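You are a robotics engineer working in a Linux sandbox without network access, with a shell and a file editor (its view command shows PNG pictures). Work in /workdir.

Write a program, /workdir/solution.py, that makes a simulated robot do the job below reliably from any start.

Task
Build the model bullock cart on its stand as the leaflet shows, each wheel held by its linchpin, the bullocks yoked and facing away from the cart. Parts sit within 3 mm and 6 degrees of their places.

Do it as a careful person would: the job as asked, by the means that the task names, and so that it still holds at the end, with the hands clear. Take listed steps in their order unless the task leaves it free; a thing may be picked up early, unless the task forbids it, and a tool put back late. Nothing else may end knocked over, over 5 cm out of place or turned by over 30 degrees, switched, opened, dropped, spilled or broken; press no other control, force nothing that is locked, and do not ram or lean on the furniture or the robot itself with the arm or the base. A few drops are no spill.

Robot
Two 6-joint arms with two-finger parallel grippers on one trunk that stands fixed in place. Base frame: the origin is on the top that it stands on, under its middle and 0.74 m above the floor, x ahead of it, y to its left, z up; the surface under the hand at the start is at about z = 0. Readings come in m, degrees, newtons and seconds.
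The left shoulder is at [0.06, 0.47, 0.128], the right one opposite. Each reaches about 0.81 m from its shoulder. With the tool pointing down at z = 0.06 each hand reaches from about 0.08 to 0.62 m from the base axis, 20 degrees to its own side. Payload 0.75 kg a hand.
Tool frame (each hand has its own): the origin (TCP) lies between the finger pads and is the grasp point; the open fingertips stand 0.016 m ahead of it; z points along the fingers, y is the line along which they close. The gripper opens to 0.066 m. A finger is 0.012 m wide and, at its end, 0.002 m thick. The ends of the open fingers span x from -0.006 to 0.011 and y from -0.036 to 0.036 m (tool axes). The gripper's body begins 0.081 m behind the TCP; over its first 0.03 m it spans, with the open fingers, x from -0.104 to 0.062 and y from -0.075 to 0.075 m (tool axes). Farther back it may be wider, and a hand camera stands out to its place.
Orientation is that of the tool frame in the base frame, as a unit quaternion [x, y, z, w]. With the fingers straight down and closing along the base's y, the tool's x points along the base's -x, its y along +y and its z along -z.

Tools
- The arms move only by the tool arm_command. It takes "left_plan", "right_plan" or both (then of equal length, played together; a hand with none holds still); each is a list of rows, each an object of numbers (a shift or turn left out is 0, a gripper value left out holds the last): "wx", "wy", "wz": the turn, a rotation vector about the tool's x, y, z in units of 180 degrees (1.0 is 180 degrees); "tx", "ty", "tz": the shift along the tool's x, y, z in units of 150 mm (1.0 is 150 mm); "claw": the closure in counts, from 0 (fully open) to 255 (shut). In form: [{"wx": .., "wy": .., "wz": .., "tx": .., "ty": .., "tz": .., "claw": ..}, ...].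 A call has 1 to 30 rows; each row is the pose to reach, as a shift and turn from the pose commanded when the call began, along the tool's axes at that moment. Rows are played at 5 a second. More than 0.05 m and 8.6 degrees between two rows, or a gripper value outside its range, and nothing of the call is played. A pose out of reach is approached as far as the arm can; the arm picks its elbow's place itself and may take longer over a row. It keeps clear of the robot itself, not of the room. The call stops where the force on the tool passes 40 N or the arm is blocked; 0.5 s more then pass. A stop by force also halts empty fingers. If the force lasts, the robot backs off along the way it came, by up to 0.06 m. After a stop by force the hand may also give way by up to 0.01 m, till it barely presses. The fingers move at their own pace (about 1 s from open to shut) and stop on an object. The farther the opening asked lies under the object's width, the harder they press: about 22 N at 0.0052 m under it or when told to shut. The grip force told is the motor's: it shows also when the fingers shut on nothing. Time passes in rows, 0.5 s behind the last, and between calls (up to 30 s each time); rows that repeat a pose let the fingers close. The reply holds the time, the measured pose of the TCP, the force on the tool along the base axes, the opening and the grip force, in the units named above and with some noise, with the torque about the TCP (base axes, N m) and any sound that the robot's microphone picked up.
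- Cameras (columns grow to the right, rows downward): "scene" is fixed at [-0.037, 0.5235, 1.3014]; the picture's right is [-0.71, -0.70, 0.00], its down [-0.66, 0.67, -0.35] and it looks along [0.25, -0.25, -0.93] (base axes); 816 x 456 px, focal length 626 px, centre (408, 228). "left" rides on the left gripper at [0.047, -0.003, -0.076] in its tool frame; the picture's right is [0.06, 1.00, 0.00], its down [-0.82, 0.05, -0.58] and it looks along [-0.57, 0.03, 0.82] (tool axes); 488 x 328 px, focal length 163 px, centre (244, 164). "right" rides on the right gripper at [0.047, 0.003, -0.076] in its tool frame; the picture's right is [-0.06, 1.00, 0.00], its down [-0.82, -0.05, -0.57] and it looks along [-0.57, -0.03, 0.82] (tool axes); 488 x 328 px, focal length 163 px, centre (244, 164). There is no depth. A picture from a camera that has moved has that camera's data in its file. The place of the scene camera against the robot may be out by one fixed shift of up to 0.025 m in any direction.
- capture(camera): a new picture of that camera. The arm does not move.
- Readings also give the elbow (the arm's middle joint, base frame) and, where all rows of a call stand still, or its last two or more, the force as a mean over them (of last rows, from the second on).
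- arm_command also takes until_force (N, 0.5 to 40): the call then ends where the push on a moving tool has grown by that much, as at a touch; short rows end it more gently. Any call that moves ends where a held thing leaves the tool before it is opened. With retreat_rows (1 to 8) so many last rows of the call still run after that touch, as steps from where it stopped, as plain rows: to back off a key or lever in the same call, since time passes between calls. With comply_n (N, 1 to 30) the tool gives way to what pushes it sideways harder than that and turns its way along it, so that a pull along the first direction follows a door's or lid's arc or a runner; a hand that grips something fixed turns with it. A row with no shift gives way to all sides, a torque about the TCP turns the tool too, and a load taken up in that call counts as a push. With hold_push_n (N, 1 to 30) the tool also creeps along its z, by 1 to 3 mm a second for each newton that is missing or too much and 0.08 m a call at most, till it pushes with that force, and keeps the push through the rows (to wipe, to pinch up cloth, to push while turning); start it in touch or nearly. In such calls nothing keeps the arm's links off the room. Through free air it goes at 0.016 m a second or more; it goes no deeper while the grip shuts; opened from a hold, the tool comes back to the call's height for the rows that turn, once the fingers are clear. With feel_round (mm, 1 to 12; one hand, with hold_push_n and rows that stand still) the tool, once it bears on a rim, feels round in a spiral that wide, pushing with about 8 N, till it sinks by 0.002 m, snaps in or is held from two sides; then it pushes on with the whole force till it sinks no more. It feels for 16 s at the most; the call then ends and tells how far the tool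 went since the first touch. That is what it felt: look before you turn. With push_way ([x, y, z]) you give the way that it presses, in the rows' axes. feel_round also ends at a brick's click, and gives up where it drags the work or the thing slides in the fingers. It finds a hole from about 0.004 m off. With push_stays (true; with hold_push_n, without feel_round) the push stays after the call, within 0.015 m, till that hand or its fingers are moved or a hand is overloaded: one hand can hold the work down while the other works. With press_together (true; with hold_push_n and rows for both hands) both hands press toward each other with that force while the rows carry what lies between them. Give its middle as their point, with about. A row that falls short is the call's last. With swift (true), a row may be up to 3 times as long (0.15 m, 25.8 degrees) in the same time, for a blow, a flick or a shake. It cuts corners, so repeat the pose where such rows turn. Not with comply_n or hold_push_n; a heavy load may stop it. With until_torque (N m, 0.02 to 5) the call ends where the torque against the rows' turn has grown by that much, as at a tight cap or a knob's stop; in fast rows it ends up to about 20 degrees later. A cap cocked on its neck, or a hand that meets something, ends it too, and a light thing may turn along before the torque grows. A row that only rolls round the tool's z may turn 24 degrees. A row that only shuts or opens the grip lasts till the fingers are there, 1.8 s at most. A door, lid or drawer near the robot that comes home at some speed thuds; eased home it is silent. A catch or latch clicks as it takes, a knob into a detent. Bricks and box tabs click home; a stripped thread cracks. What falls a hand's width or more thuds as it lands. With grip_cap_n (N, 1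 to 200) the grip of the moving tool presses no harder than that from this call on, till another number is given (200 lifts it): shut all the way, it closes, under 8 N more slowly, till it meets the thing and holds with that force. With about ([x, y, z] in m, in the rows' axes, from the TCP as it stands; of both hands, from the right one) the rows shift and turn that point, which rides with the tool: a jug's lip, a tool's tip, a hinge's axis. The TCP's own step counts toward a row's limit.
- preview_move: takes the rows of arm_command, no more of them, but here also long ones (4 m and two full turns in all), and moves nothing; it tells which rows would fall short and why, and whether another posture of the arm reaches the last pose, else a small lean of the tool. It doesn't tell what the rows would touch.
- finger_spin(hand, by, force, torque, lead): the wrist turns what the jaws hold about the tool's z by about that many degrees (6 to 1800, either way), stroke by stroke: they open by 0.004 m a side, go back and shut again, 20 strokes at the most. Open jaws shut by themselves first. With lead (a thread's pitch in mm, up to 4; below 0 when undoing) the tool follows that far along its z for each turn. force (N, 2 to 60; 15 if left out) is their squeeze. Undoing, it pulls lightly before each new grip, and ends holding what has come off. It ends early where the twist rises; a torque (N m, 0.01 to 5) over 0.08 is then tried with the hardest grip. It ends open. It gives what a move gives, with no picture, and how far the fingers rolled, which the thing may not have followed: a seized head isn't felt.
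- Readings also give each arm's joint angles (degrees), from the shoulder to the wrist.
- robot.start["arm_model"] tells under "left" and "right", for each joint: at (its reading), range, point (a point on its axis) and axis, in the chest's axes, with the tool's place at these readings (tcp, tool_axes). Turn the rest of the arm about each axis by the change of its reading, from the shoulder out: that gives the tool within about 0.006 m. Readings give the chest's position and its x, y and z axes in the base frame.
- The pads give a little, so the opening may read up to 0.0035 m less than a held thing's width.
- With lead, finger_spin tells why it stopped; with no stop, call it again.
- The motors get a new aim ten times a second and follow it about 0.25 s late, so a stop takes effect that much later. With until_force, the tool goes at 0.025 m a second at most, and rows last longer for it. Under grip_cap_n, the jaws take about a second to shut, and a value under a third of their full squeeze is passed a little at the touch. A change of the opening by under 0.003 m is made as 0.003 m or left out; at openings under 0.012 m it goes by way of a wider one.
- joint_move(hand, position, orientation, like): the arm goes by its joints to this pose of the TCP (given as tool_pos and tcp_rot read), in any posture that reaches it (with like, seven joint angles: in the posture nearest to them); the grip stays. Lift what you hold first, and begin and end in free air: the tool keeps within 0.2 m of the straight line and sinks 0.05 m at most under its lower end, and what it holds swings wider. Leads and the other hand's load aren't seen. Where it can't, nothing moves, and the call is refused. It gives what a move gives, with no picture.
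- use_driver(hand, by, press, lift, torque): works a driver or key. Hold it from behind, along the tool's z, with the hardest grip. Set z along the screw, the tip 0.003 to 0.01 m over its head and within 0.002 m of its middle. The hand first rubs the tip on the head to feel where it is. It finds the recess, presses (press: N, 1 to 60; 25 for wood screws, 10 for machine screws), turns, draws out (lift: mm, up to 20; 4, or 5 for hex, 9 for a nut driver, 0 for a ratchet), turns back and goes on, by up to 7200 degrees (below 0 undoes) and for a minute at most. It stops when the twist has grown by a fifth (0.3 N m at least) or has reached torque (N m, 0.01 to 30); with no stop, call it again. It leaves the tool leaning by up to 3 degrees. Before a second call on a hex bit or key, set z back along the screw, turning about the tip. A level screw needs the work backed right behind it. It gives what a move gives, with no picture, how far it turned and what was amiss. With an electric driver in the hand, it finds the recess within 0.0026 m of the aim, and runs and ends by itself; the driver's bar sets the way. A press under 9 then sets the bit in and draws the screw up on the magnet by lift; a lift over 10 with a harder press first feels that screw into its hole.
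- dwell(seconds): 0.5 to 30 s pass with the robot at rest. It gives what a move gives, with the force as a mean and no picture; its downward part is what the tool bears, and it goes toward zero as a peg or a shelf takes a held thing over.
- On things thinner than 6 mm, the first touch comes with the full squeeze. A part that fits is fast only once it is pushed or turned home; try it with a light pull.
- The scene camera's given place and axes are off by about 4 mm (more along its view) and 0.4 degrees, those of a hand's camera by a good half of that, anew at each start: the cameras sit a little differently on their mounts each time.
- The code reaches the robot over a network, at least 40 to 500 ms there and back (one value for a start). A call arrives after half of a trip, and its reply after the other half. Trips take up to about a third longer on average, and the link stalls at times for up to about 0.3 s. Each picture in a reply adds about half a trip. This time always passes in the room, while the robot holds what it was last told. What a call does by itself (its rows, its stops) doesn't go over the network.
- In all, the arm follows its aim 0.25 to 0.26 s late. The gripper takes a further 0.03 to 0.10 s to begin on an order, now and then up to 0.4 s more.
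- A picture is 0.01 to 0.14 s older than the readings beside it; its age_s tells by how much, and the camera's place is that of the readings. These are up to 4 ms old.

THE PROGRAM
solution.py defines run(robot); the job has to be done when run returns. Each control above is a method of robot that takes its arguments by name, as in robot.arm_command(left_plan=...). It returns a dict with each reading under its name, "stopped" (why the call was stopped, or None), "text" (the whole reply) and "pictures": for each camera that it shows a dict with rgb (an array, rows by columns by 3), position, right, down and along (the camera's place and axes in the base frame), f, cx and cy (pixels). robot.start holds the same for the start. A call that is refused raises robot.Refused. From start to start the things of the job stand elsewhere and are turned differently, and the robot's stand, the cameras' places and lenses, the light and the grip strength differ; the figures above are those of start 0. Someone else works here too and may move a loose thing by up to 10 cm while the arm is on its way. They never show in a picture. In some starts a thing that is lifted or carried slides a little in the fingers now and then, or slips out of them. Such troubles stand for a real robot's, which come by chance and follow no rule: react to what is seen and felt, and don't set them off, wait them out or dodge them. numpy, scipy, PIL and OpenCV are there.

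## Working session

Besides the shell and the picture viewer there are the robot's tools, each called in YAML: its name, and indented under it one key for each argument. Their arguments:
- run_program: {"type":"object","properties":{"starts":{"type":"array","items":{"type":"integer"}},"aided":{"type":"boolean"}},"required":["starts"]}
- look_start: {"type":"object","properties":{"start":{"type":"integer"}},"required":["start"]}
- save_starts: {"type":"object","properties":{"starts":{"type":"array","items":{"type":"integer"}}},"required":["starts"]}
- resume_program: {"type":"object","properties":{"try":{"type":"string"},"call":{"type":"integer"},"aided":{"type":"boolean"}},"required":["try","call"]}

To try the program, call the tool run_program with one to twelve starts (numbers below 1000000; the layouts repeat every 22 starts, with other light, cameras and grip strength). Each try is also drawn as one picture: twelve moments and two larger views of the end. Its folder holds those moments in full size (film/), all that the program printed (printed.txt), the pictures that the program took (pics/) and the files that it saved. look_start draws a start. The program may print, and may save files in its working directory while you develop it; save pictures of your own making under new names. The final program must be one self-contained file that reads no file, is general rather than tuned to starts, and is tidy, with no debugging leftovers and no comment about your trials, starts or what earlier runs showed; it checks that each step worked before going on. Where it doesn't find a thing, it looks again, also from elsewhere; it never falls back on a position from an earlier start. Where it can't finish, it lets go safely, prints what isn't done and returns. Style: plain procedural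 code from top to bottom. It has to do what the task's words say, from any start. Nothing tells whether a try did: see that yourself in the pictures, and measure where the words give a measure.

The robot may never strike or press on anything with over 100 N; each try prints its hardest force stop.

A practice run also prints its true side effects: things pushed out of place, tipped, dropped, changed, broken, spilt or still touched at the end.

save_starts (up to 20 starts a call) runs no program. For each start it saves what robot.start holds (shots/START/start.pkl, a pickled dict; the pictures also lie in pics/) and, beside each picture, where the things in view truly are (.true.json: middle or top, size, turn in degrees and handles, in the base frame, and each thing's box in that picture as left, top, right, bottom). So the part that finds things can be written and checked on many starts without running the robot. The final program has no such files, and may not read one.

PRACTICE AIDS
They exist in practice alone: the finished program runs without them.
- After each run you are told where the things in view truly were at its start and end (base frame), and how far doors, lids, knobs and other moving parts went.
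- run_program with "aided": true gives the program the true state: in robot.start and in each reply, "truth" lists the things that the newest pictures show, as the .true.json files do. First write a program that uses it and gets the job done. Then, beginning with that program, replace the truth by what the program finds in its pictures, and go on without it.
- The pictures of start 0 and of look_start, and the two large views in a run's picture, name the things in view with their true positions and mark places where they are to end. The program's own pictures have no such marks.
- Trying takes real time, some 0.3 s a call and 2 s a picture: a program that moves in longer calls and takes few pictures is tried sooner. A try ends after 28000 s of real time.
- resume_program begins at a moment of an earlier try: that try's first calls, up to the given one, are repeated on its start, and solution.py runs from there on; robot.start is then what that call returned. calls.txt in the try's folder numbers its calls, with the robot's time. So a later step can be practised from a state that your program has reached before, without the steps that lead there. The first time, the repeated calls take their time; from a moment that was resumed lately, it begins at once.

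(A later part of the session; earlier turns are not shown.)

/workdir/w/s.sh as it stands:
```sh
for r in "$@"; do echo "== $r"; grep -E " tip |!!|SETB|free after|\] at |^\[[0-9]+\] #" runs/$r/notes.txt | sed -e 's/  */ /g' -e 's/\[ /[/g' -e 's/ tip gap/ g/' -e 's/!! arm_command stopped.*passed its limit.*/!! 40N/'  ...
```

```bash
cd /workdir; cat src/head.txt src/p5_motion.py
```

```text
"""Builds the model bullock cart on its stand, in the leaflet's order.

The hands' cameras find the things by fitting their shapes to the edges in the pictures, and one filter keeps the
poses of the things and the errors of the arms. Each part is taken, passed to the other hand if need be, measured in
the fingers, aimed at its seat by sight, put in and looked at again. A step that fails is tried anew.
"""


# ---------------------------------------------------------------- room and reach

# The robot's trunk stops each waist at the side where it stands.
LIMITS = {"left": np.array([[-75, -95, -58, -165, 14, -170], [150, 64, 84, 165, 121, 170]]) * DEG,
          "right": np.array([[-150, -95, -58, -165, 14, -170], [75, 64, 84, 165, 121, 170]]) * DEG}
LEEWAY = 1 * DEG
# The robot keeps the knuckles about this far from the axis of their arm's base.
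KEEP_OUT, KNUCKLES = 122 * MM, np.array([(3, 35, -45), (3, -35, -45)]) * MM
ROOMY, CLUTTER = 25 * MM, 60 * MM


def strain(arm, tools, leeway=0.0):
    """A cost for each tool pose that grows near the arm's limits and is infinite beyond them."""
    q = joints_at(arm.side, tools) - arm.offsets
    spare = np.minimum(q - LIMITS[arm.side][0], LIMITS[arm.side][1] - q)
    cost = 0.6 * np.exp(-np.maximum(spare, 0) / (8 * DEG)).sum(-1) + 0.15 * q[..., 3] ** 2
    knuckles = KNUCKLES @ tools[..., :2, :3].swapaxes(-1, -2) + tools[..., None, :2, 3] - SHOULDER[arm.side][:2]
    cost += np.exp((KEEP_OUT - norm(knuckles, axis=-1).min(-1)) / (8 * MM))
    return np.where((spare < -leeway).any(-1), np.inf, cost)


def moved(pose, cover):
    return np.c_[apply(pose, cover[:, :3]), cover[:, 3]]


def link_balls(side, q):
    """Balls along the upper arm and the forearm."""
    points = linkage(side, q)[1]
    middles = np.vstack([np.linspace(points[1], points[2], 9)[3:], np.linspace(points[2], points[4], 9)])
    return np.c_[middles, np.full(len(middles), 38 * MM)]


def load_balls(arm, gap=None):
    """Balls that cover the hand and what it holds, in the tool's frame."""
    hand = hand_balls(arm.gap if gap is None else gap)
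    return np.vstack([hand, moved(arm.held.pose, arm.held.cover)]) if arm.held else hand


def obstacles(but=None, arm=None):
    """The things that no hand holds, the arms' bases and an arm with its next poses, as points and as slabs."""
    covers = [moved(place_of(body), body.cover) for body in world.things
              if body.known and body is not but and body.parent not in world.arms and body.form is not BOARD]
    covers += [moved(frame(shoulder * (1, 1, 0)), BASE_BALLS) for shoulder in SHOULDER.values()]
    points = [cover[:, :3] for cover in covers]
    if arm:
        links = link_balls(arm.side, arm.joints + arm.offsets)
        shell = surface_points(egg((0, 0, 0), (38, 38, 38)), 15) * MM
        points.append((links[:, None, :3] + shell).reshape(-1, 3))
        points += [apply(tool, load_balls(arm)[:, :3]) for tool in [place_of(arm)] + arm.bound_for]
    return Record(tree=cKDTree(np.vstack(points), balanced_tree=False, compact_nodes=False), floor=0,
                  slabs=[(inv(place_of(mark)), mark.form.solids[0]) for mark in world.landmarks if mark.known])


def clearances(scene, poses, cover, floor=0.0, clutter=-1.0):
    """How far, up to ROOMY, some balls are at each pose from the obstacles, a floor and clutter beside the boards."""
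    points = cover[:, :3] @ poses[..., :3, :3].swapaxes(-1, -2) + poses[..., None, :3, 3]
    apart = scene.tree.query(points, distance_upper_bound=ROOMY + cover[:, 3].max())[0]
    for inward, slab in scene.slabs:
        apart = np.minimum(apart, (apply(inward, points) @ slab.normals.T - slab.offsets).max(-1))
    beside = (points[..., 1] < world.span[0]) | (points[..., 1] > world.span[1])
    height = points[..., 2] - np.maximum(np.where(beside, clutter, -1), floor + scene.floor)
    return np.minimum(np.minimum(apart, height) - cover[:, 3], ROOMY)


def room(scene, poses, cover, floor=0.0):
    """The least clearance at each pose for a move that need not go near anything."""
    return clearances(scene, poses, cover, max(floor, world.floor), CLUTTER).min(-1)


# ---------------------------------------------------------------- moving an arm
# A soft joint droops under its load and trails its command by some slack. It stops at the same
# place again only if it arrives the same way, so fine moves end with a run-up of the joints.

RUN_UP = np.array([1.0, 2.0, 1.6, 1.8, 1.8, 1.8]) * DEG
MOST_LAG = 0.9 * DEG
SHOULDER_ONLY = np.eye(6)[1]
FULL_GAP = 66 * MM


class Trouble(Exception):
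    """Anything that goes wrong."""


class Setback(Trouble):
    """A step that did not work out and may be tried again."""


class Loss(Trouble):
    """A part has fallen out of the fingers."""


class Defeat(Trouble):
    """Something that keeps the job from being finished."""


def softness(arm, q):
    """Each joint's droop and slack in this posture, from the levers of the hand and the elbow."""
    tool, points, directions = linkage(arm.side, q)
    levers = (np.cross(apply(tool, -0.12 * Z) - points, -Z) * directions).sum(1)
    elbow = np.cross(points[2] - points[1], -Z) @ directions[1]
    droop = levers * (0, 1.97, 1.46, 5.3, 2.4, 0) + 1.04 * elbow * SHOULDER_ONLY
    slack = abs(levers) * (0, 1.72, 0.2, 1.2, 0.4, 0) + (0.125, 0.01, 0.34, 0.134, 0.19, 0.18)
    return droop * DEG, slack * DEG


def take_readings(reply):
    for arm in world.arms:
        axes = Rotation.from_quat(reply[arm.side + "_tcp_rot"]).as_matrix()
        joints = joints_at(arm.side, frame(reply[arm.side + "_tool_pos"], axes))
        if abs(joints - arm.joints).max() > 0:
            set_joints(arm, joints)
        arm.gap, arm.push = max(reply[arm.side + "_finger_gap"], 0), reply[arm.side + "_force"][2]
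        arm.form = hand_shape(arm.gap)


def plan_for(arm, path, gap):
    """The argument that takes an arm through some commanded joint angles."""
    back = inv(tool_at(arm.side, arm.command))
    claw = {} if gap is None else {"claw": int(np.clip(round(255 * (1 - gap / FULL_GAP)), 0, 255))}
    twists = [to_twist(back @ tool_at(arm.side, q)) / np.repeat([0.15, np.pi], 3) for q in path]
    return {arm.side + "_plan": [dict(zip(("tx", "ty", "tz", "wx", "wy", "wz"), t.tolist()), **claw) for t in twists]}


def play(arm, corners, gap=None, **options):
    """Commands a row, or more for a long step, for each set of joint angles. Tells whether all were played."""
    path = [q for a, b in zip([arm.command, *corners], corners) for q in steps_between(arm, a, b, 0.04, 7.7 * DEG)]
    for first in range(0, len(path), 30):
        piece = path[first:first + 30]
        try:
            reply = world.robot.arm_command(**plan_for(arm, piece, gap), **options)
        except world.robot.Refused:
            return False
        take_readings(reply)
        arm.command = piece[-1]
        if reply["stopped"] or "out of reach" in reply["text"]:
            renew_command(arm)
            heed_stop(arm, reply["stopped"] or "")
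            return False
    return True


def lose(arm):
    part, arm.held = arm.held, None
    attach(part, None)
    part.known = False


def heed_stop(arm, reason):
    world.knocks += "passed its limit" in reason
    if world.knocks > 5:
        raise Defeat("the arms keep meeting something unseen")
    if arm.held and "left the tool" in reason:
        lose(arm)
        raise Loss("the part has slipped out of the %s hand" % arm.side)


def renew_command(arm):
    """Commands the arm anew, in absolute terms, to about where it is."""
    arm.command = command_for(arm, arm.joints)
    tool = tool_at(arm.side, arm.command)
    with suppress(world.robot.Refused):
        take_readings(world.robot.joint_move(hand=arm.side, position=tool[:3, 3].tolist(),
                                             orientation=Rotation.from_matrix(tool[:3, :3]).as_quat().tolist()))


def readings_for(arm, tool):
    """The joint readings at which the tool truly has this pose."""
    return joints_at(arm.side, tool @ inv(arm.pose)) - arm.offsets


def command_for(arm, readings, ways=0):
    """The command at which the joints stop at these readings when they arrive in these directions."""
    droop, slack = softness(arm, np.reshape(readings, (-1, 6))[-1])
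    return np.asarray(readings) - droop - arm.lag.mean(0) + ways * (slack + (arm.lag[1] - arm.lag[0]) / 2)


def arrival_ways(arm, line):
    """The direction in which each joint is to arrive at the end of a line of readings."""
    usual = np.r_[-np.sign(SHOULDER[arm.side][1]), np.ones(5)]
    return np.where(np.ptp(line, axis=0) == 0, usual, np.sign(line[-1] - line[-2]))


def allowed(arm, lines):
    """Asks the robot whether it would let the hand, as wide open as it is now, run up along some lines."""
    path = list(np.linspace(arm.command, lines[0][0], 6)[1:])
    for line in lines:
        path += list(command_for(arm, [line[0] - arrival_ways(arm, line) * RUN_UP, line[-1]]))
    return "robot's body" not in world.robot.preview_move(**plan_for(arm, path, None))["text"]


def set_gap(arm, gap, rows=4, **options):
    """Works the fingers, with the arm no longer pushing in any direction."""
    play(arm, [command_for(arm, arm.joints)] * rows, gap, **options)


def tools_along(arm, path):
    return np.array([tool_at(arm.side, q + arm.offsets) for q in path])


def steps_between(arm, start, end, length, angle):
    """Joint angles from start (left out) to end, in tool steps of about this length and angle at most."""
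    tools = tools_along(arm, np.linspace(start, end, 9))
    steps = np.array([to_twist(inv(a) @ b) for a, b in zip(tools, tools[1:])])
    count = 8 * max(norm(steps[:, :3], axis=1).max() / length, norm(steps[:, 3:], axis=1).max() / angle)
    return list(np.linspace(start, end, int(count) + 2)[1:])


def route_is_clear(arm, scene, corners):
    """Whether a path keeps clear; near its ends it may be as tight as they are."""
    if np.isinf(strain(arm, tools_along(arm, corners[1:]), LEEWAY)).any():
        return False
    path = corners[:1] + [q for a, b in zip(corners, corners[1:]) for q in steps_between(arm, a, b, 0.015, 5 * DEG)]
    tools, cover = tools_along(arm, path), load_balls(arm)
    from_ends = norm(tools[:, None, :3, 3] - tools[[0, -1], :3, 3], axis=2)
    for floors in ((), (world.floor, CLUTTER)):
        clear = clearances(scene, tools, cover, *floors).min(-1)
        if (clear < np.minimum((clear[[0, -1]] - 3 * MM + 0.15 * from_ends).min(1), 18 * MM)).any():
            return False
    return room(scene, frame(), np.vstack([link_balls(arm.side, q + arm.offsets) for q in path[1::3]])) > 0


def travel(arm, tool):
    """Goes to a pose round the obstacles, to within the joints' slack."""
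    scene, chance = obstacles(arm=arm.other), world.chance
    here, goal = place_of(arm), readings_for(arm, tool)
    for attempt in range(60):
        corners = [arm.joints]
        for end in (here, tool)[:2 * (attempt > 0)]:
            aside = chance.normal(size=3) * 0.03 * (attempt > 8) - end[:3, 2] * 0.04 * (attempt % 2 == 0)
            corners.append(readings_for(arm, frame(aside + Z * 0.018 * (attempt % 9 + 1)) @ end))
        if attempt > 20:
            corners.insert(2, readings_for(arm, arm.home) + chance.normal(size=6) * 0.15)
        corners = corners[:1] + [np.clip(corner, *LIMITS[arm.side]) for corner in corners[1:]] + [goal]
        if route_is_clear(arm, scene, corners):
            break
    else:
        raise Setback("no clear way for the %s arm" % arm.side)
    arm.lag, arm.run_ups = arm.lag * np.exp(-abs(goal - arm.joints).max() / (25 * DEG)), 0
    path = [arm.command]
    for corner in corners[1:]:
        path += steps_between(arm, path[-1], command_for(arm, corner), 0.03 if arm.held else 0.04, 7.5 * DEG)
        path.append(path[-1])
    if not play(arm, path[1:]):
        raise Setback("the %s arm was stopped on its way" % arm.side)


def park(arm):
    if norm(place_of(arm)[:3, 3] - arm.home[:3, 3]) > 0.03:
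        travel(arm, arm.home)
        renew_command(arm)


def travel_to_any(arm, tools):
    for tool in tools:
        with suppress(Setback):
            travel(arm, tool)
            return True
    return False


def line_between(arm, start, end, step=5 * MM):
    """Joint readings along a straight line of tool poses. Joints that would hardly turn are kept still."""
    twist = to_twist(inv(start) @ end)
    parts = np.linspace(0, 1, int(max(norm(twist[:3]) / step, norm(twist[3:]) / (3 * DEG))) + 2)
    line = np.array([readings_for(arm, start @ from_twist(twist * part)) for part in parts])
    return np.where(np.ptp(line, axis=0) < 0.12 * DEG, line[-1], line)


def follow(arm, line):
    """Moves along a line of readings, taking up the slack of each joint just before it is to turn."""
    ways = np.sign(np.diff(line, axis=0))
    commands = list(command_for(arm, line, np.vstack([ways, ways[-1]])))
    return play(arm, commands + commands[-1:])


def shift(arm, way):
    """Moves the hand straight by a short way in the base frame."""
    here = place_of(arm)
    return follow(arm, line_between(arm, here, frame(way) @ here))


def dip(arm, tool):
    """The turn of the shoulder alone that lowers the tool by a millimetre."""
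    return SHOULDER_ONLY * MM / norm((tool[:3, 3] - SHOULDER[arm.side])[:2])


def off_line(arm, line, points, along, joints=None):
    """How far some points of the hand are from the end of a line, with a weight for the way along it."""
    joints = arm.joints if joints is None else joints
    here, before, end = (apply(tool_at(arm.side, q), points) for q in (joints, line[-2], line[-1]))
    way = unit(end - before)
    return norm(here - end - (1 - along) * way * ((here - end) * way).sum(1, keepdims=True), axis=1).max()


def settle(arm, line, points, along, tolerance, rounds=8):
    """Runs up along a line of readings, and again, until some points of the hand end within the tolerance."""
    still, slack, ways = np.ptp(line, axis=0) == 0, softness(arm, line[-1])[1], arrival_ways(arm, line)
    for attempt in range(rounds):
        shares = [off_line(arm, line, points, along, line[-1] + error) for error in np.diag(arm.joints - line[-1])]
        again = ~still | (np.array(shares) > 0.4 * tolerance)
        aims = command_for(arm, line, ways)
        aims[2:] -= 0.7 * slack * still
        path = steps_between(arm, arm.command, aims[0] - ways * 2 * slack, 0.015, 6 * DEG)
        path += [aims[0] - ways * RUN_UP * part for part in (1, 1, 0.5)] + list(aims) + [aims[-1]]
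        if not play(arm, np.where(again, path, arm.command)):
            raise Setback("the %s arm was stopped near its goal" % arm.side)
        error = np.clip(arm.joints - line[-1], -1.5 * DEG, 1.5 * DEG) * again
        change = error / min(1 + 0.5 * arm.run_ups, 4) * np.where([ways > 0, ways < 0], 1, 0.7)
        arm.lag, arm.run_ups = np.clip(arm.lag + change, -MOST_LAG, MOST_LAG), arm.run_ups + 1
        note("settle", attempt, off_line(arm, line, points, along) / MM, (arm.joints - line[-1]) / DEG, ways * again)
        if off_line(arm, line, points, along) < tolerance * (1 + 0.08 * attempt):
            break
        if attempt > 1 and off_line(arm, line, points, along) > 3.5 * MM:
            raise Setback("something is in the way of the %s hand" % arm.side)
```

```bash
cd /workdir; cat src/p8_actions.py src/p8x_pins.py src/p9_job.py
```

```text
# ---------------------------------------------------------------- taking, passing and seating a part

FINGERTIPS = np.array([TIP]) * MM


def watch(arm, size, watcher=None):
    """Measures how the part lies in the hand, with the hand's own camera and perhaps the other's."""
    part = arm.held
    if arm.gap < 0.8 * MM:
        lose(arm)
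        raise Loss("the %s has slipped out of the fingers" % part.name)
    disturb(part, size)
    before = part.pose  # dev
    seen = watcher and look(watcher, part)
    seen = look(arm, part, 0 if seen else 0.65) or seen
    slid = to_twist(frame(-TIP * MM) @ part.pose @ inv(before) @ frame(TIP * MM)) * U6  # dev
    if norm(slid[:3]) > 2 or norm(slid[3:]) > 5: note("SLID", part.name, slid, -place_of(arm)[2, :3])  # dev
    return seen


def confirm(body):
    """Makes sure of where a thing is, and looks for it if it is not where it was."""
    if body.known and (inspect(body) or inspect(body)):
        return
    say("looking for", body.name)
    if body in world.parts and np.hypot(*misfit(body)[:2]) < body.depth + 2 * STAND_OFF:
        put_in_seat(body)
        if inspect(body) and inspect(body):
            return attach(body, None)
    find(body, [])
    inspect(body)


def close_on(arm, part, grip, way):
    """Brings the open hand in along a way to a grip on the part, and shuts it."""
    def tool(out):
        return frame(way * out) @ place_of(part) @ grip.tool

    set_gap(arm, opening(grip))
    travel(arm, tool(1.3))
    if look(arm, part) is False:
        raise Setback("the %s is not where it was" % part.name)
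    try:
        settle(arm, line_between(arm, tool(1.3), tool(0.8)), FINGERTIPS, 0.6, 1.5 * MM, 3)
        if look(arm, part) is False:
            raise Setback("the %s is not where it was" % part.name)
        for _ in range(3):
            line = line_between(arm, tool(0.9), tool(0))
            if off_line(arm, line, FINGERTIPS, 0.8) < 1.1 * MM:
                break
            settle(arm, line, FINGERTIPS, 0.8, 0.7 * MM, 5)
            look(arm, part)
        note("at grip", to_twist(inv(tool(0)) @ place_of(arm)) * U6)
        set_gap(arm, 0)
        note("gap", arm.gap / MM, grip.width / MM)
        spare = 0.3 * MM if part.parent in world.arms else 3 * MM
        if not -min(5 * MM, 1.2 * MM + 0.14 * grip.width) < arm.gap - grip.width < spare:
            set_gap(arm, opening(grip))
            raise Setback("the fingers missed the " + part.name)
    except Setback:
        shift(arm, way)
        disturb(part, 1)
        raise
    attach(part, arm)
    arm.held = part


def let_go(arm, way):
    """Opens the fingers a little and draws them off along a way; upward, at first by the shoulder alone."""
    set_gap(arm, arm.gap + LET_GO + 1 * MM)
    arm.held = None
    if unit(way)[2] > 0.99:
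        follow(arm, arm.joints - np.outer((0, 5, 10, 14), dip(arm, place_of(arm))))
    return shift(arm, way)


def set_down(arm):
    """Lays what a hand holds on a free place, to be found again later."""
    park(arm.other)
    for tool in resting_places(arm, arm.held):
        if travel_to_any(arm, [frame(25 * MM * Z) @ tool]):
            follow(arm, line_between(arm, place_of(arm), tool))
            lose(arm)
            let_go(arm, 30 * MM * Z)
            return
    raise Setback("no place to lay down the " + arm.held.name)


def pick(part):
    way = Z * 28 * MM
    arm, grip = plan_pick(part, way)
    park(arm.other)
    close_on(arm, part, grip, way)
    if is_on_axle(part):
        part.goal = nearest_seat(part)
        push_home(arm, part, line_between(arm, place_of(arm), tool_for(part, -1 * MM), 2.5 * MM), None)
        release(arm, part, None)
    else:
        shift(arm, way)
        watch(arm, 1.2)
        note("lifted", to_twist(inv(grip.tool) @ inv(part.pose)) * U6, arm.gap / MM)


def hand_over(giver, part, grip):
    taker, places = giver.other, meeting_places(giver, part, grip)
    if not len(places):
        raise Setback("no place to pass the " + part.name)
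    park(taker)
    travel(giver, places[0] @ inv(part.pose))
    watch(giver, 0.5)
    inspect(part)
    back = -(places[0] @ grip.tool)[:3, 2] * 25 * MM
    close_on(taker, part, grip, back)
    if not let_go(giver, -place_of(giver)[:3, 2] * 35 * MM):
        set_gap(giver, 0)
        attach(part, giver)
        giver.held = part
        let_go(taker, back)
        raise Setback("the hands caught on each other")
    watch(taker, 1.2, giver)
    note("passed", to_twist(inv(grip.tool) @ inv(part.pose)) * U6, taker.gap / MM)


def tool_for(part, out):
    """The pose of the hand that holds a part when that is so far out of its seat."""
    return place_of(part.base) @ frame(part.way * out) @ part.goal @ inv(part.pose)


def show(arm, part):
    """Holds a part out in the open, where the other hand's camera measures how it lies in the fingers."""
    seated = tool_for(part, 0)
    about = frame(-apply(seated @ part.pose, part.form.middle))
    tools = frame((0.3, 0.17 * SHOULDER[arm.side][1], 0.18)) @ np.array(ROUND) @ about @ seated
    costs = strain(arm, tools) + 0.4 * abs(joints_at(arm.side, tools) - joints_at(arm.side, seated)).max(1)
    park(arm.other)
    travel_to_any(arm, tools[cheapest(costs, 4)])
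    watch(arm, 0.5)
    seen = 0
    for attempt in range(5):
        if inspect(part):
            seen += 1
        elif not seen:
            watch(arm, attempt)
        note("shown", seen, vagueness(part, arm, part.feet) / MM)
        if seen and vagueness(part, arm, part.feet) < part.tolerance * (0.7 + 0.3 * seen):
            break
    park(arm.other)
    if not seen:
        raise Setback("the %s cannot be made out in the hand" % part.name)


def way_in(arm, part, spare):
    """Lines of readings: one that ends just before the seat, and one on from there a little way into it."""
    if part.way[2] == 0:
        before = tool_for(part, part.depth + (3 + spare) * MM)
        return (line_between(arm, tool_for(part, part.depth + STAND_OFF), before, 3 * MM),
                line_between(arm, before, tool_for(part, part.depth - 13 * MM), 2.5 * MM))
    # Going down by the shoulder alone leaves the other joints where they have settled.
    tool = tool_for(part, part.depth - 0.7 * MM)
    rim, down = readings_for(arm, tool), dip(arm, tool)
    heights = np.r_[part.kind.hover, np.arange(part.kind.hover - 5, -1, -3.3) + 5][:-1]
    return rim - np.outer(np.r_[heights, 5] + spare, down), rim + np.outer((-4, -2, 0, 1.5, 3), down)


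def aim(arm, part, watcher):
    """Brings a part to rest just before its seat. Gives the line on which it is to go in."""
    for attempt in range(10):
        watch(arm, 0.05, watcher)
        before, inside = way_in(arm, part, 0 if attempt else 4)
        feet, doubt = apply(part.pose, part.feet), vagueness(part, arm, part.feet)
        note("aim", off_line(arm, before, feet, 0.1) / MM, "doubt", doubt / MM, vagueness(part, part.base, part.feet) / MM, np.array(misfit(part)) * U6[1:4])
        if max(world.stand.misses, part.base.misses) > 1:
            raise Setback("the %s is not where it was" % part.base.name)
        if part.misses > 2 + part.tries or doubt > (0.8 + 0.2 * part.tries) * MM + 1.5 * part.tolerance:
            raise Setback("the %s has shifted in the fingers" % part.name)
        tolerance = part.tolerance * min(1 + 0.2 * attempt, 2)
        if attempt == 9 or attempt and off_line(arm, before, feet, 0.1) < 1.15 * tolerance:
            return inside
        settle(arm, before, feet, 0.1, tolerance * (1 if attempt else 3))


def jog(part):
    """Allows for a touch having moved the stand and the part's base."""
    disturb(world.stand, 0.4)
    if part.base is world.bed:
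        disturb(world.bed, 0.4)


def push_home(arm, part, line, watcher):
    """Moves a part along a line, and on into its seat for as long as it follows. Gives how far out it stays."""
    before = min(misfit(part)[0], part.depth)
    for overshoot in (0, 1, 2, 2):
        follow(arm, line)
        jog(part)
        watch(arm, 0.4, watcher)
        out = misfit(part)[0]
        note("entered", np.array(misfit(part)) * U6[1:4], "hand", to_twist(inv(tool_for(part, 0)) @ place_of(arm)) * U6)
        if out < 1.5 * MM or out > before - 1.3 * MM and (part.way[2] or out > part.depth / 2):
            break
        before, end = out, 0.5 * MM if part.way[2] else -overshoot * MM
        line = line_between(arm, place_of(arm), tool_for(part, end), 2.5 * MM)
    return out


def put_in_seat(part):
    put(part, part.seat if part.form is PIN else nearest_seat(part), spread(0.25, 0.6), part.base)
    disturb(part, 1 if part.form is PIN else 0.4)


def check(part, seen=None):
    """Looks at a part until it is clear whether it sits in its place. No single view decides against it."""
    ayes = noes = 0
    for _ in range(7):
        if seen and is_seated(part):
            ayes += 1
            if ayes > noes and vagueness(part, part.base, [part.form.middle]) < (0.45 + 0.15 * ayes) * MM:
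                break
        elif seen is not None:
            noes += 1
            if noes > ayes + 1:
                break
            put_in_seat(part)
        seen = inspect(part)
        note("inspected", seen, np.array(misfit(part)) * U6[1:4], vagueness(part, part.base, [part.form.middle]) / MM)
    part.done = ayes > noes and is_seated(part)
    part.askew = part.done and part.form is PIN and not straighten(part)


def rest_on_base(part):
    """Lets a part ride with its base, allowing for it to sink the rest of the way."""
    sink = np.r_[part.way * misfit(part)[0], 0, 0, 0]
    attach(part, part.base)
    if part.form is PIN:
        put_in_seat(part)
    disturb(part, 0.6)
    loosen(part, own_doubt(part, np.outer(sink, sink), place_of(part.base)))


def release(arm, part, watcher):
    rest_on_base(part)
    let_go(arm, Z * 20 * MM)
    jog(part)
    seen = any([look(camera, part) for camera in (arm, watcher) if camera]) or None
    note("released", seen, np.array(misfit(part)) * U6[1:4], vagueness(part, part.base, [part.form.middle]) / MM)
    check(part, seen)
    if not part.done:
        attach(part, None)
        raise Setback("the %s is not in its place" % part.name)


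def seat(arm, part, goal):
    part.goal = goal
    show(arm, part)
    travel(arm, tool_for(part, part.depth + STAND_OFF))
    watch(arm, 0.1)
    arm.bound_for = [tool_for(part, part.depth * k) for k in (0, 0.5, 1)]
    views = good_views(arm.other, part, (0.12, 0.2), arm.bound_for[-1] @ inv(place_of(arm)))
    watcher = arm.other if travel_to_any(arm.other, views) else None
    arm.bound_for = []
    checkpoint("standoff")
    for attempt in range(3):
        # After a miss the aim is scattered a little, in case it has a steady error.
        scatter = 0.15 * MM * min(attempt + part.tries, 4)
        part.goal = frame(np.cross(part.way, world.chance.normal(size=3)) * scatter) @ goal
        out = push_home(arm, part, aim(arm, part, watcher), watcher)
        if out < 0.53 * part.depth:
            return release(arm, part, watcher)
        say("miss", part.name, out / MM)
        shift(arm, place_of(part.base)[:3, :3] @ part.way * (part.depth + 10 * MM - out))
        jog(part)
        disturb(part, 0.2)
    raise Setback("the %s does not go in" % part.name)


# ---------------------------------------------------------------- setting a linchpin upright
# A linchpin has play in its hole and topples across the axle. Once its head has been eased
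# a little past the middle, friction holds it there.

HEAD = 28 * MM * Z
MOST_LEAN, PAST_MIDDLE = 1.8 * MM, 1.1 * MM
ROUND_HEAD, CLEAR_OF_HEAD = 12.6 * MM, 26 * MM


def lean_of(arm, pin):
    """How far the head of a seated linchpin stands off its hole, toward the front of the cart."""
    for _ in range(3):
        put_in_seat(pin)
        if look(arm, pin, 0):
            note("lean", (apply(pin.pose, HEAD) - apply(pin.seat, HEAD)) / MM, vagueness(pin, world.stand, [HEAD]) / MM, true_tilt(pin))
            return apply(pin.pose, HEAD)[0] - pin.seat[0, 3]
    raise Setback("the %s cannot be made out in its hole" % pin.name)


def plan_nudge(pin):
    """An arm and a pose in the cart's frame with the fingers before and behind the head, the camera outward."""
    tools = np.array([grip.tool for grip in grips(apply(pin.seat, HEAD) / MM, X, -Z, 0, range(-50, 51, 10), 0)])
    inward, scene = tools[:, 1, 0] * pin.seat[1, 3] < 0, obstacles(pin)
    costs = [reach_costs(arm, scene, place_of(world.stand) @ tools, CLEAR_OF_HEAD, 25 * MM * Z) for arm in world.arms]
    costs = vary(np.array(costs) + 1.5 * inward, pin)
    a, t = np.unravel_index(costs.argmin(), costs.shape)
    note("nudge", a, costs[a][t], tools[t][:3, 2], inward[t])
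    if np.isinf(costs.min()):
        raise Setback("no way to reach the " + pin.name)
    return world.arms[a], tools[t]


def nudge(arm, pin, tool, side):
    """Shuts the fingers slowly, and not quite, round a place just past the middle from the side the head leans to."""
    for _ in range(6):
        beside = place_of(world.stand) @ frame(-side * PAST_MIDDLE * X) @ tool
        settle(arm, line_between(arm, frame(15 * MM * Z) @ beside, beside), FINGERTIPS, 1, 0.5 * MM, 1)
        placed_picture(arm, pin)
        off = apply(relative(world.stand, arm)[0], FINGERTIPS)[0] - apply(pin.seat, HEAD)
        if abs(off[0] + side * PAST_MIDDLE) < 0.45 * MM and norm(off) < 3 * MM:
            set_gap(arm, ROUND_HEAD, 10, grip_cap_n=2)
            note("caged", off / MM, arm.gap / MM)
            set_gap(arm, CLEAR_OF_HEAD, grip_cap_n=200)
            return


def straighten(pin):
    """Tells whether a seated linchpin stands upright, after nudging it if need be."""
    for _ in range(3):
        with suppress(Setback):
            arm, tool = plan_nudge(pin)
            above = frame(22 * MM * Z) @ place_of(world.stand) @ tool
            park(arm.other)
            set_gap(arm, CLEAR_OF_HEAD)
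            travel(arm, above)
            try:
                for _ in range(6):
                    lean = lean_of(arm, pin)
                    if abs(lean) < MOST_LEAN:
                        return True
                    nudge(arm, pin, tool, np.sign(lean))
            finally:
                follow(arm, line_between(arm, place_of(arm), above))
        say("pin leans")
        pin.tries += 1
    return False


# ---------------------------------------------------------------- the job


def advance(part):
    """Does the next thing that a part needs."""
    for arm in world.arms:
        if arm.held and arm.held is not part:
            set_down(arm)
    for mark in world.landmarks:
        if mark.misses > 1 and (mark is world.stand or part.parent not in world.arms):
            confirm(mark)
    if part.base is world.bed and world.bed.misses > 1:
        check(world.bed)
    elif part.parent in world.arms:
        goal, grip = plan_held(part.parent, part)
        if grip:
            hand_over(part.parent, part, grip)
        else:
            seat(part.parent, part, goal)
    else:
        confirm(part)
        if is_seated(part):
            rest_on_base(part)
            check(part)
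        if board_holding(part):
            work_loose(part, board_holding(part))
        elif not part.done:
            pick(part)


def build():
    """Works through the parts in their order. At every third setback a part is laid down and the cart looked over."""
    for _ in range(250):
        part = next((part for part in world.parts if not part.done), None)
        if not part:
            return
        try:
            advance(part)
        except (Setback, Loss) as setback:
            say(setback)
            part.tries += 1
            if part.tries > 15:
                raise Defeat(setback) from None
            if part.tries % 3 == 0:
                with suppress(Setback, Loss):
                    if part.parent in world.arms:
                        set_down(part.parent)
                    if part.tries % 6 == 0 and not any(arm.held for arm in world.arms):
                        survey()
                    review()
        checkpoint(part.name + " done" * part.done)
    raise Defeat("the work makes no headway")


def review():
    """Looks once more at all that has been built."""
    for part in filter(attrgetter("done"), world.parts):
        disturb(part, 0.5)
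        with suppress(Setback):
            check(part)
    note("review", [part.name for part in world.parts if not part.done])


def run(robot):
    set_up(robot)
    list_things()
    try:
        survey()
        checkpoint("survey")
        for _ in range(3):
            build()
            review()
            if all(part.done for part in world.parts):
                break
    except Trouble as trouble:
        print("Stopped:", trouble)
    for arm in world.arms * 3:
        with suppress(Trouble):
            if arm.held:
                set_down(arm)
            park(arm)
    left = [part.name for part in world.parts if part.askew or not part.done]
    print("Not in place: " + ", ".join(left) if left else "The cart is built.")
```

```bash
cd /workdir; sh w/s.sh 055_start8 | head -60; sh w/s.sh 059_start14 | head -50; sh w/s.sh 044_start8 | head -30; sh w/s.sh 052_start14 | head -30
```

```text
== 055_start8
[133] # stuck [-27.12 77.75 -0.38] 1.02
[139] # hover 1 [0.5 0.5] [0.52 -0.34 -0.31 0.17 0.09 0.1 ]
[141] down [0.4 -0.5 -1. ] g 27 F [0 1 5] pin [311 524 20] t1 B [339 447] -89
[143] down [0.2 -0.8 -2.3] g 27 F [2 0 5] pin [311 524 20] t1 B [339 447] -89
[145] down [-0.1 -0.8 -2.6] g 27 F [1 1 4] pin [311 524 20] t1 B [339 447] -89
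[147] down [-0. -0.7 -2.8] g 27 F [6 1 10] pin [311 524 20] t1 B [339 447] -89
[149] down [0.1 -0.7 -2.8] g 27 F [-1 0 12] pin [311 524 20] t0 B [339 447] -89
[151] down [0.2 -0.7 -2.8] g 27 F [0 0 14] pin [311 524 20] t1 B [339 447] -89
[153] down [0.3 -0.7 -2.9] g 26 F [-5 -2 16] pin [311 524 20] t0 B [339 447] -89
[155] down [0.4 -0.7 -2.9] g 26 F [-5 -2 18] pin [311 524 20] t1 B [339 447] -89
[157] close [1.6 -0.1 -0.9] g 22 F [-8 -1 20] pin [311 524 21] t1 B [339 447] -89
[158] !! 40N
[160] close [1.7 1.1 -1.4] g 19 F [1 1 -1] pin [312 524 20] t11 B [339 447] -89
[161] !! 40N
[163] close [2.2 1. -2.1] g 15 F [1 0 -1] pin [313 524 20] t15 B [340 447] -89
[166] dwell g 15 F [2 1 -3] pin [309 524 20] t19 B [338 447] -89
[168] dwell g 15 F [1 0 -1] pin [310 524 20] t21 B [338 447] -89
[173] found [324.9 521.3 18.6] 15.40 g 15 F [10 2 0] pin [310 524 20] t20 B [338 447] -89
[175] # stuck [-32.39 80.22 -0.05] 16.85
[183] # hover 1 [0.49 0.49] [-0.44 0.24 0.11 0.13 0.03 0.09]
[185] down [-0.5 0.6 -1.2] g 27 F [2 0 4] pin [308 524 20] t22 B [337 447] -88
[187] down [-0.6 0.1 -2.2] g 27 F [0 0 4] pin [308 524 20] t22 B [337 447] -88
[189] down [-0.2 0.4 -2.9] g 27 F [0 -1 6] pin [308 524 20] t22 B [337 447] -88
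[191] down [-0. 0.3 -3. ] g 26 F [2 1 10] pin [309 524 21] t22 B [337 447] -88
[193] down [0. 0.3 -3. ] g 26 F [-3 -1 12] pin [309 524 21] t22 B [337 447] -88
[195] down [0. 0.4 -3.1] g 26 F [-3 0 14] pin [309 524 22] t21 B [337 447] -88
[197] down [0. 0.4 -3.1] g 26 F [-1 0 17] pin [309 524 22] t21 B [337 447] -88
[199] close [1.1 -0.1 -1. ] g 22 F [-6 -2 16] pin [309 524 23] t21 B [337 447] -88
[201] close [2.5 0. -1.5] g 18 F [-8 -2 16] pin [309 524 23] t21 B [337 447] -88
[203] close [3.8 0. -2.2] g 14 F [-8 -3 17] pin [311 524 22] t33 B [337 447] -88
[206] dwell g 15 F [2 0 -1] pin [305 522 21] t25 B [335 445] -87
[208] dwell g 15 F [0 -1 0] pin [305 522 21] t23 B [335 445] -87
[213] found [320.2 519.7 18.8] 15.50 g 15 F [8 4 2] pin [305 522 20] t22 B [335 445] -87
[215] # stuck [-32.99 78.24 2.61] 22.46
[223] # hover 1 [0.49 0.49] [0.32 0.39 -0.07 0.06 0.03 0.08]
[225] down [-0.3 -0.2 -1.5] g 27 F [1 1 4] pin [304 522 20] t18 B [334 445] -87
[227] down [-0.4 -0.2 -1.8] g 27 F [1 0 4] pin [304 522 20] t18 B [334 445] -87
[229] down [0. -0.4 -2.7] g 26 F [2 0 7] pin [304 522 20] t18 B [334 445] -87
[231] down [0.2 -0.4 -2.7] g 26 F [2 0 11] pin [304 522 21] t18 B [334 445] -87
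[233] down [0.3 -0.4 -2.8] g 26 F [2 -1 13] pin [304 522 21] t18 B [334 445] -87
[235] down [0.4 -0.4 -3. ] g 26 F [1 -2 18] pin [305 522 22] t18 B [334 445] -87
[237] close [0.9 -0.1 -0.8] g 22 F [-4 -2 17] pin [305 522 22] t18 B [334 445] -87
[239] close [2.3 0.3 -1.5] g 18 F [-8 -3 18] pin [305 522 23] t17 B [334 445] -87
[241] close [3.6 0.4 -2.1] g 14 F [-8 -2 18] pin [306 522 22] t26 B [334 445] -87
[244] dwell g 14 F [2 0 -1] pin [302 521 21] t24 B [332 444] -86
[246] dwell g 14 F [0 0 0] pin [302 520 20] t22 B [332 444] -86
[251] found [317.4 518.2 18.6] 15.00 g 14 F [1 0 4] pin [302 520 20] t22 B [332 444] -86
[253] # stuck [-29.83 78.16 1.9 ] 18.18
[259] # hover 1 [0.49 0.49] [-0.24 -0.4 -0.24 -0.03 0.01 0.22]
[261] down [0.3 0.2 -1.1] g 26 F [2 0 5] pin [302 520 20] t21 B [332 444] -86
[263] down [0.2 0.2 -2.1] g 26 F [2 0 3] pin [302 520 20] t21 B [332 444] -86
[265] down [0.2 0.2 -2.6] g 26 F [0 0 8] pin [302 520 21] t20 B [332 444] -86
[267] down [0.3 0.1 -2.8] g 26 F [1 -1 10] pin [302 520 21] t20 B [332 444] -86
[269] down [0.4 0.1 -2.9] g 26 F [1 -1 12] pin [303 520 21] t20 B [332 444] -86
[271] down [0.5 0.1 -2.9] g 26 F [1 0 17] pin [303 520 22] t20 B [332 444] -86
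[273] close [1.2 0. -0.7] g 22 F [-4 -1 16] pin [303 520 22] t20 B [332 444] -86
[275] close [2.6 0.1 -1.4] g 18 F [-9 -3 19] pin [303 520 23] t20 B [332 444] -86
[276] !! 40N
[278] close [3.5 0.9 -2. ] g 14 F [2 -1 -1] pin [305 521 22] t28 B [332 444] -86
== 059_start14
[137] # stuck [-115.84 21.58 0.41] 0.40
[145] # hover 0 [0.6 0.6] [0.44 -0.28 0.43 0.09 0.35 0.37]
[149] down [-0.3 0.1 -1.3] g 28 F [1 -2 16] pin [218 465 20] t1 B [334 445] -89
[151] fingers g 24 F [-4 -1 14] pin [218 465 20] t1 B [334 445] -89
[152] !! 40N
[154] !! 40N
[156] down [-0.2 -0.1 0. ] g 20 F [2 0 -1] pin [218 466 20] t1 B [334 445] -89
[157] fingers g 20 F [2 0 -1] pin [218 465 20] t1 B [334 445] -89
[159] fingers g 16 F [-5 0 0] pin [220 464 20] t1 B [336 445] -89
[161] fingers g 22 F [6 0 -5] pin [220 464 20] t0 B [336 445] -89
[163] fingers g 28 F [3 0 -2] pin [220 464 20] t0 B [336 445] -89
[168] down [0.2 -0.2 -0.8] g 26 F [-3 0 21] pin [220 464 20] t1 B [336 445] -89
[171] hold [-114.1 21.4 1. ] 0.50 g 26 F [-2 0 22] pin [220 464 20] t0 B [336 445] -89
[174] hold [-115.2 22.9 1.2] 1.60 g 26 F [-3 0 22] pin [220 464 20] t0 B [336 445] -89
[177] hold [-114.7 22.8 1.2] 1.10 g 26 F [-2 0 22] pin [220 464 20] t0 B [336 445] -89
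[180] hold [-115. 23. 1.1] 1.80 g 26 F [-2 0 22] pin [221 464 20] t0 B [336 445] -89
[183] hold [-114.7 23. 1.1] 1.50 g 26 F [-2 0 23] pin [221 464 20] t0 B [336 445] -89
[186] hold [-114.6 23. 1. ] 1.50 g 26 F [-1 0 22] pin [221 464 20] t1 B [336 445] -89
[189] hold [-113.9 22.6 0.9] 0.60 g 26 F [-3 1 23] pin [221 464 20] t1 B [336 445] -89
[192] hold [-113.8 22.9 1.1] 0.90 g 26 F [-2 0 22] pin [221 464 20] t1 B [336 445] -89
[195] hold [-114. 23.5 1.1] 3.00 g 26 F [-1 1 22] pin [222 464 20] t0 B [336 445] -89
[198] hold [-113.9 23.2 0.8] 1.90 g 26 F [-2 0 21] pin [222 464 20] t0 B [336 445] -89
[200] off g 28 F [0 1 -7] pin [222 465 20] t1 B [336 445] -89
[205] found [221.3 464.6 20.4] 0.60 g 28 F [-6 0 1] pin [222 464 20] t2 B [336 445] -89
[207] # stuck [-112.79 22.65 0.98] 0.79
[216] # hover 0 [0.58 0.58] [0.11 -0.31 1.53 -0.16 0.06 -0.09]
[219] down [0.3 0. -0.4] g 27 F [-1 -1 17] pin [222 465 20] t0 B [336 445] -89
[221] fingers g 23 F [-5 -1 14] pin [222 465 20] t0 B [336 445] -89
[222] !! 40N
[224] !! 40N
[226] down [-0.2 0.4 0.2] g 20 F [-2 0 0] pin [223 464 20] t2 B [336 445] -89
[227] fingers g 20 F [-2 0 0] pin [223 464 20] t2 B [336 445] -89
[229] fingers g 16 F [-7 1 2] pin [226 463 20] t1 B [339 444] -89
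[231] fingers g 21 F [4 -1 1] pin [226 463 20] t0 B [339 444] -89
[233] fingers g 28 F [7 0 -1] pin [226 463 20] t1 B [339 444] -89
[238] down [0.6 0.3 -0.6] g 27 F [-6 0 23] pin [226 463 20] t0 B [339 444] -89
[241] hold [-112.6 23. 1. ] 1.60 g 27 F [-5 1 23] pin [226 463 20] t2 B [339 444] -89
[244] hold [-112.4 23. 1. ] 1.00 g 27 F [-5 1 24] pin [226 463 20] t1 B [339 444] -89
[247] hold [-111.6 19.4 1.1] 0.70 g 27 F [-1 -1 22] pin [227 463 20] t0 B [339 444] -89
[250] hold [-111.4 19.2 1.1] 0.40 g 27 F [-1 0 22] pin [227 463 20] t0 B [339 444] -89
[253] hold [-111.4 19.2 1.2] 0.80 g 27 F [-1 0 23] pin [227 463 20] t0 B [339 444] -89
[256] hold [-111.3 19.2 1.2] 1.10 g 27 F [0 0 22] pin [227 463 20] t0 B [339 444] -89
[259] hold [-111. 19.3 1.2] 1.60 g 27 F [-1 0 21] pin [228 463 20] t1 B [339 444] -89
[262] hold [-110.8 19.5 1.4] 1.70 g 27 F [0 0 22] pin [228 463 20] t1 B [339 444] -89
[265] hold [-110.8 19.5 1.5] 1.80 g 27 F [-1 0 24] pin [228 463 20] t1 B [339 444] -89
[268] hold [-110.4 19.3 1.1] 1.00 g 27 F [-1 0 22] pin [228 463 20] t0 B [339 444] -89
[270] off g 28 F [0 -1 -6] pin [229 463 20] t1 B [339 444] -89
[275] found [227.7 463.1 19.8] 0.70 g 28 F [1 0 4] pin [229 463 20] t2 B [339 444] -89
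== 044_start8
[133] #strain [np.float64(0.0), np.float64(0.0), np.float64(0.1)] clear [np.float64(1.3), np.float64(-14.2)] [6.51 30.85 12.9
[142] before g 2.7 F [1.5, -0.2, 5.3] pin [311 524 20] t1 y-15 board [339 447 7] t0 y-89
[144] -8 piv [-17.6 0.8 -0.2] g 2.7 F [-0.3, -0.8, 10.0] pin [311 524 20] t1 y-15 board [339 447 7] t0 y-89
[146] -8 piv [-17.6 0.8 -0.3] g 2.7 F [0.1, -0.6, 11.5] pin [311 524 20] t0 y-15 board [339 447 7] t0 y-89
[148] -4 piv [-17.6 1. -0.6] g 2.9 F [-8.7, -1.6, 13.1] pin [311 524 20] t0 y-15 board [339 447 7] t0 y-89
[150] 0 piv [-17.3 0.6 -0.9] g 3.0 F [-10.4, -2.9, 14.2] pin [311 524 20] t2 y-15 board [339 447 7] t0 y-89
[152] 4 piv [-16.6 0.9 -0.9] g 2.1 F [-8.1, -1.8, 11.8] pin [312 524 20] t6 y-15 board [339 447 7] t0 y-89
[154] 8 piv [-16.9 0.7 -1. ] g 2.1 F [-8.5, -2.6, 11.0] pin [312 524 20] t9 y-15 board [339 447 7] t0 y-89
[156] 12 piv [-16.8 0.7 -0.8] g 1.9 F [-8.6, -1.2, 12.6] pin [313 524 20] t14 y-15 board [339 447 7] t0 y-89
[158] 16 piv [-17. 1. -0.7] g 1.9 F [-8.3, -2.4, 12.6] pin None board [339 447 7] t0 y-89
[160] 20 piv [-16.9 1.7 -0.7] g 1.7 F [-7.9, -1.3, 9.6] pin None board [339 447 7] t0 y-89
[162] 24 piv [-17.4 2.3 -0.7] g 1.9 F [-7.8, -1.0, 10.4] pin None board [339 447 7] t0 y-89
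[164] 28 piv [-18.1 2.4 -0.8] g 1.3 F [-10.6, -1.1, 11.6] pin None board [339 447 7] t0 y-89
[166] 32 piv [-18.9 2.6 -0.8] g 1.1 F [-11.8, -1.5, 12.1] pin None board [339 446 7] t0 y-89
[168] 36 piv [-18.7 2.4 -0.8] g 1.1 F [-11.5, -1.4, 12.4] pin None board [339 446 7] t0 y-89
[170] 40 piv [-19. 2.2 -1.2] g 0.9 F [-13.2, -1.9, 10.5] pin None board [340 446 7] t0 y-89
[172] 44 piv [-19.5 1.5 -0.8] g 0.9 F [-13.2, -2.0, 12.7] pin None board [341 446 7] t0 y-90
[174] 48 piv [-20.9 1.2 1.3] g 1.1 F [-9.3, -2.2, 4.4] pin None board [342 446 7] t0 y-90
[176] 52 piv [-21.2 2. 4. ] g 0.9 F [-9.3, 0.1, 1.5] pin None board [345 447 7] t0 y-91
[179] off g 40.5 F [10.3, 1.0, -5.4] pin [310 527 19] t58 y-15 board [346 448 7] t0 y-91
[182] end g 40.5 F [2.8, 0.2, 4.9] pin [310 528 19] t58 y-16 board [346 448 7] t0 y-91
== 052_start14
[137] #strain [np.float64(0.2), np.float64(0.0), np.float64(0.0)] clear [np.float64(1.3), np.float64(1.3)] [-0.71 2.85 48.24 
[143] before g 2.8 F [1 -1 5] pin [218 465 20] t0 y97 board [334 445 7] t0 y-89
[145] 0 piv [-14.3 -0.2 0.7] g 2.8 F [0 0 4] pin [218 465 20] t0 y97 board [334 445 7] t0 y-89
[147] 0 piv [-14.5 -0.2 0.6] g 2.8 F [3 -1 0] pin [218 465 20] t0 y97 board [334 445 7] t0 y-89
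[149] 7 piv [-16. 0.3 -0.1] g 2.8 F [-5 0 1] pin [218 465 20] t0 y97 board [334 445 7] t0 y-89
[150] !! 40N
[152] 14 piv [-17.6 0.4 0.2] g 2.8 F [-1 1 1] pin [219 465 20] t1 y97 board [335 445 7] t0 y-89
[154] 21 piv [-19.1 1.1 0.4] g 3.1 F [-8 -4 4] pin [221 467 20] t2 y119 board [337 446 7] t0 y-90
[155] !! 40N
[157] 28 piv [-22.7 2.3 1.7] g 2.8 F [1 -1 -1] pin [222 465 19] t2 y119 board [339 445 7] t0 y-89
[158] !! 40N
[160] 35 piv [-22.5 2.5 3.5] g 2.8 F [-1 1 2] pin [226 466 20] t7 y119 board [342 444 7] t0 y-90
[163] off g 39.7 F [0 0 -1] pin [225 465 20] t17 y118 board [342 444 7] t0 y-90
[165] waited g 39.7 F [1 0 -2] pin [226 466 20] t27 y116 board [342 444 7] t0 y-90
[167] waited g 39.7 F [0 0 0] pin [227 465 20] t30 y116 board [342 444 7] t0 y-90
[169] waited g 39.7 F [1 0 0] pin [227 466 20] t32 y116 board [342 444 7] t0 y-90
[171] waited g 39.7 F [1 0 0] pin [227 465 20] t35 y115 board [342 444 7] t0 y-90
[175] # spot [True, True] [225.3 465.07 19.24] 38.62 board [340.02 444.46 6.66]
[176] spot g 39.7 F [0 0 4] pin [227 465 20] t38 y114 board [342 444 7] t0 y-90
```

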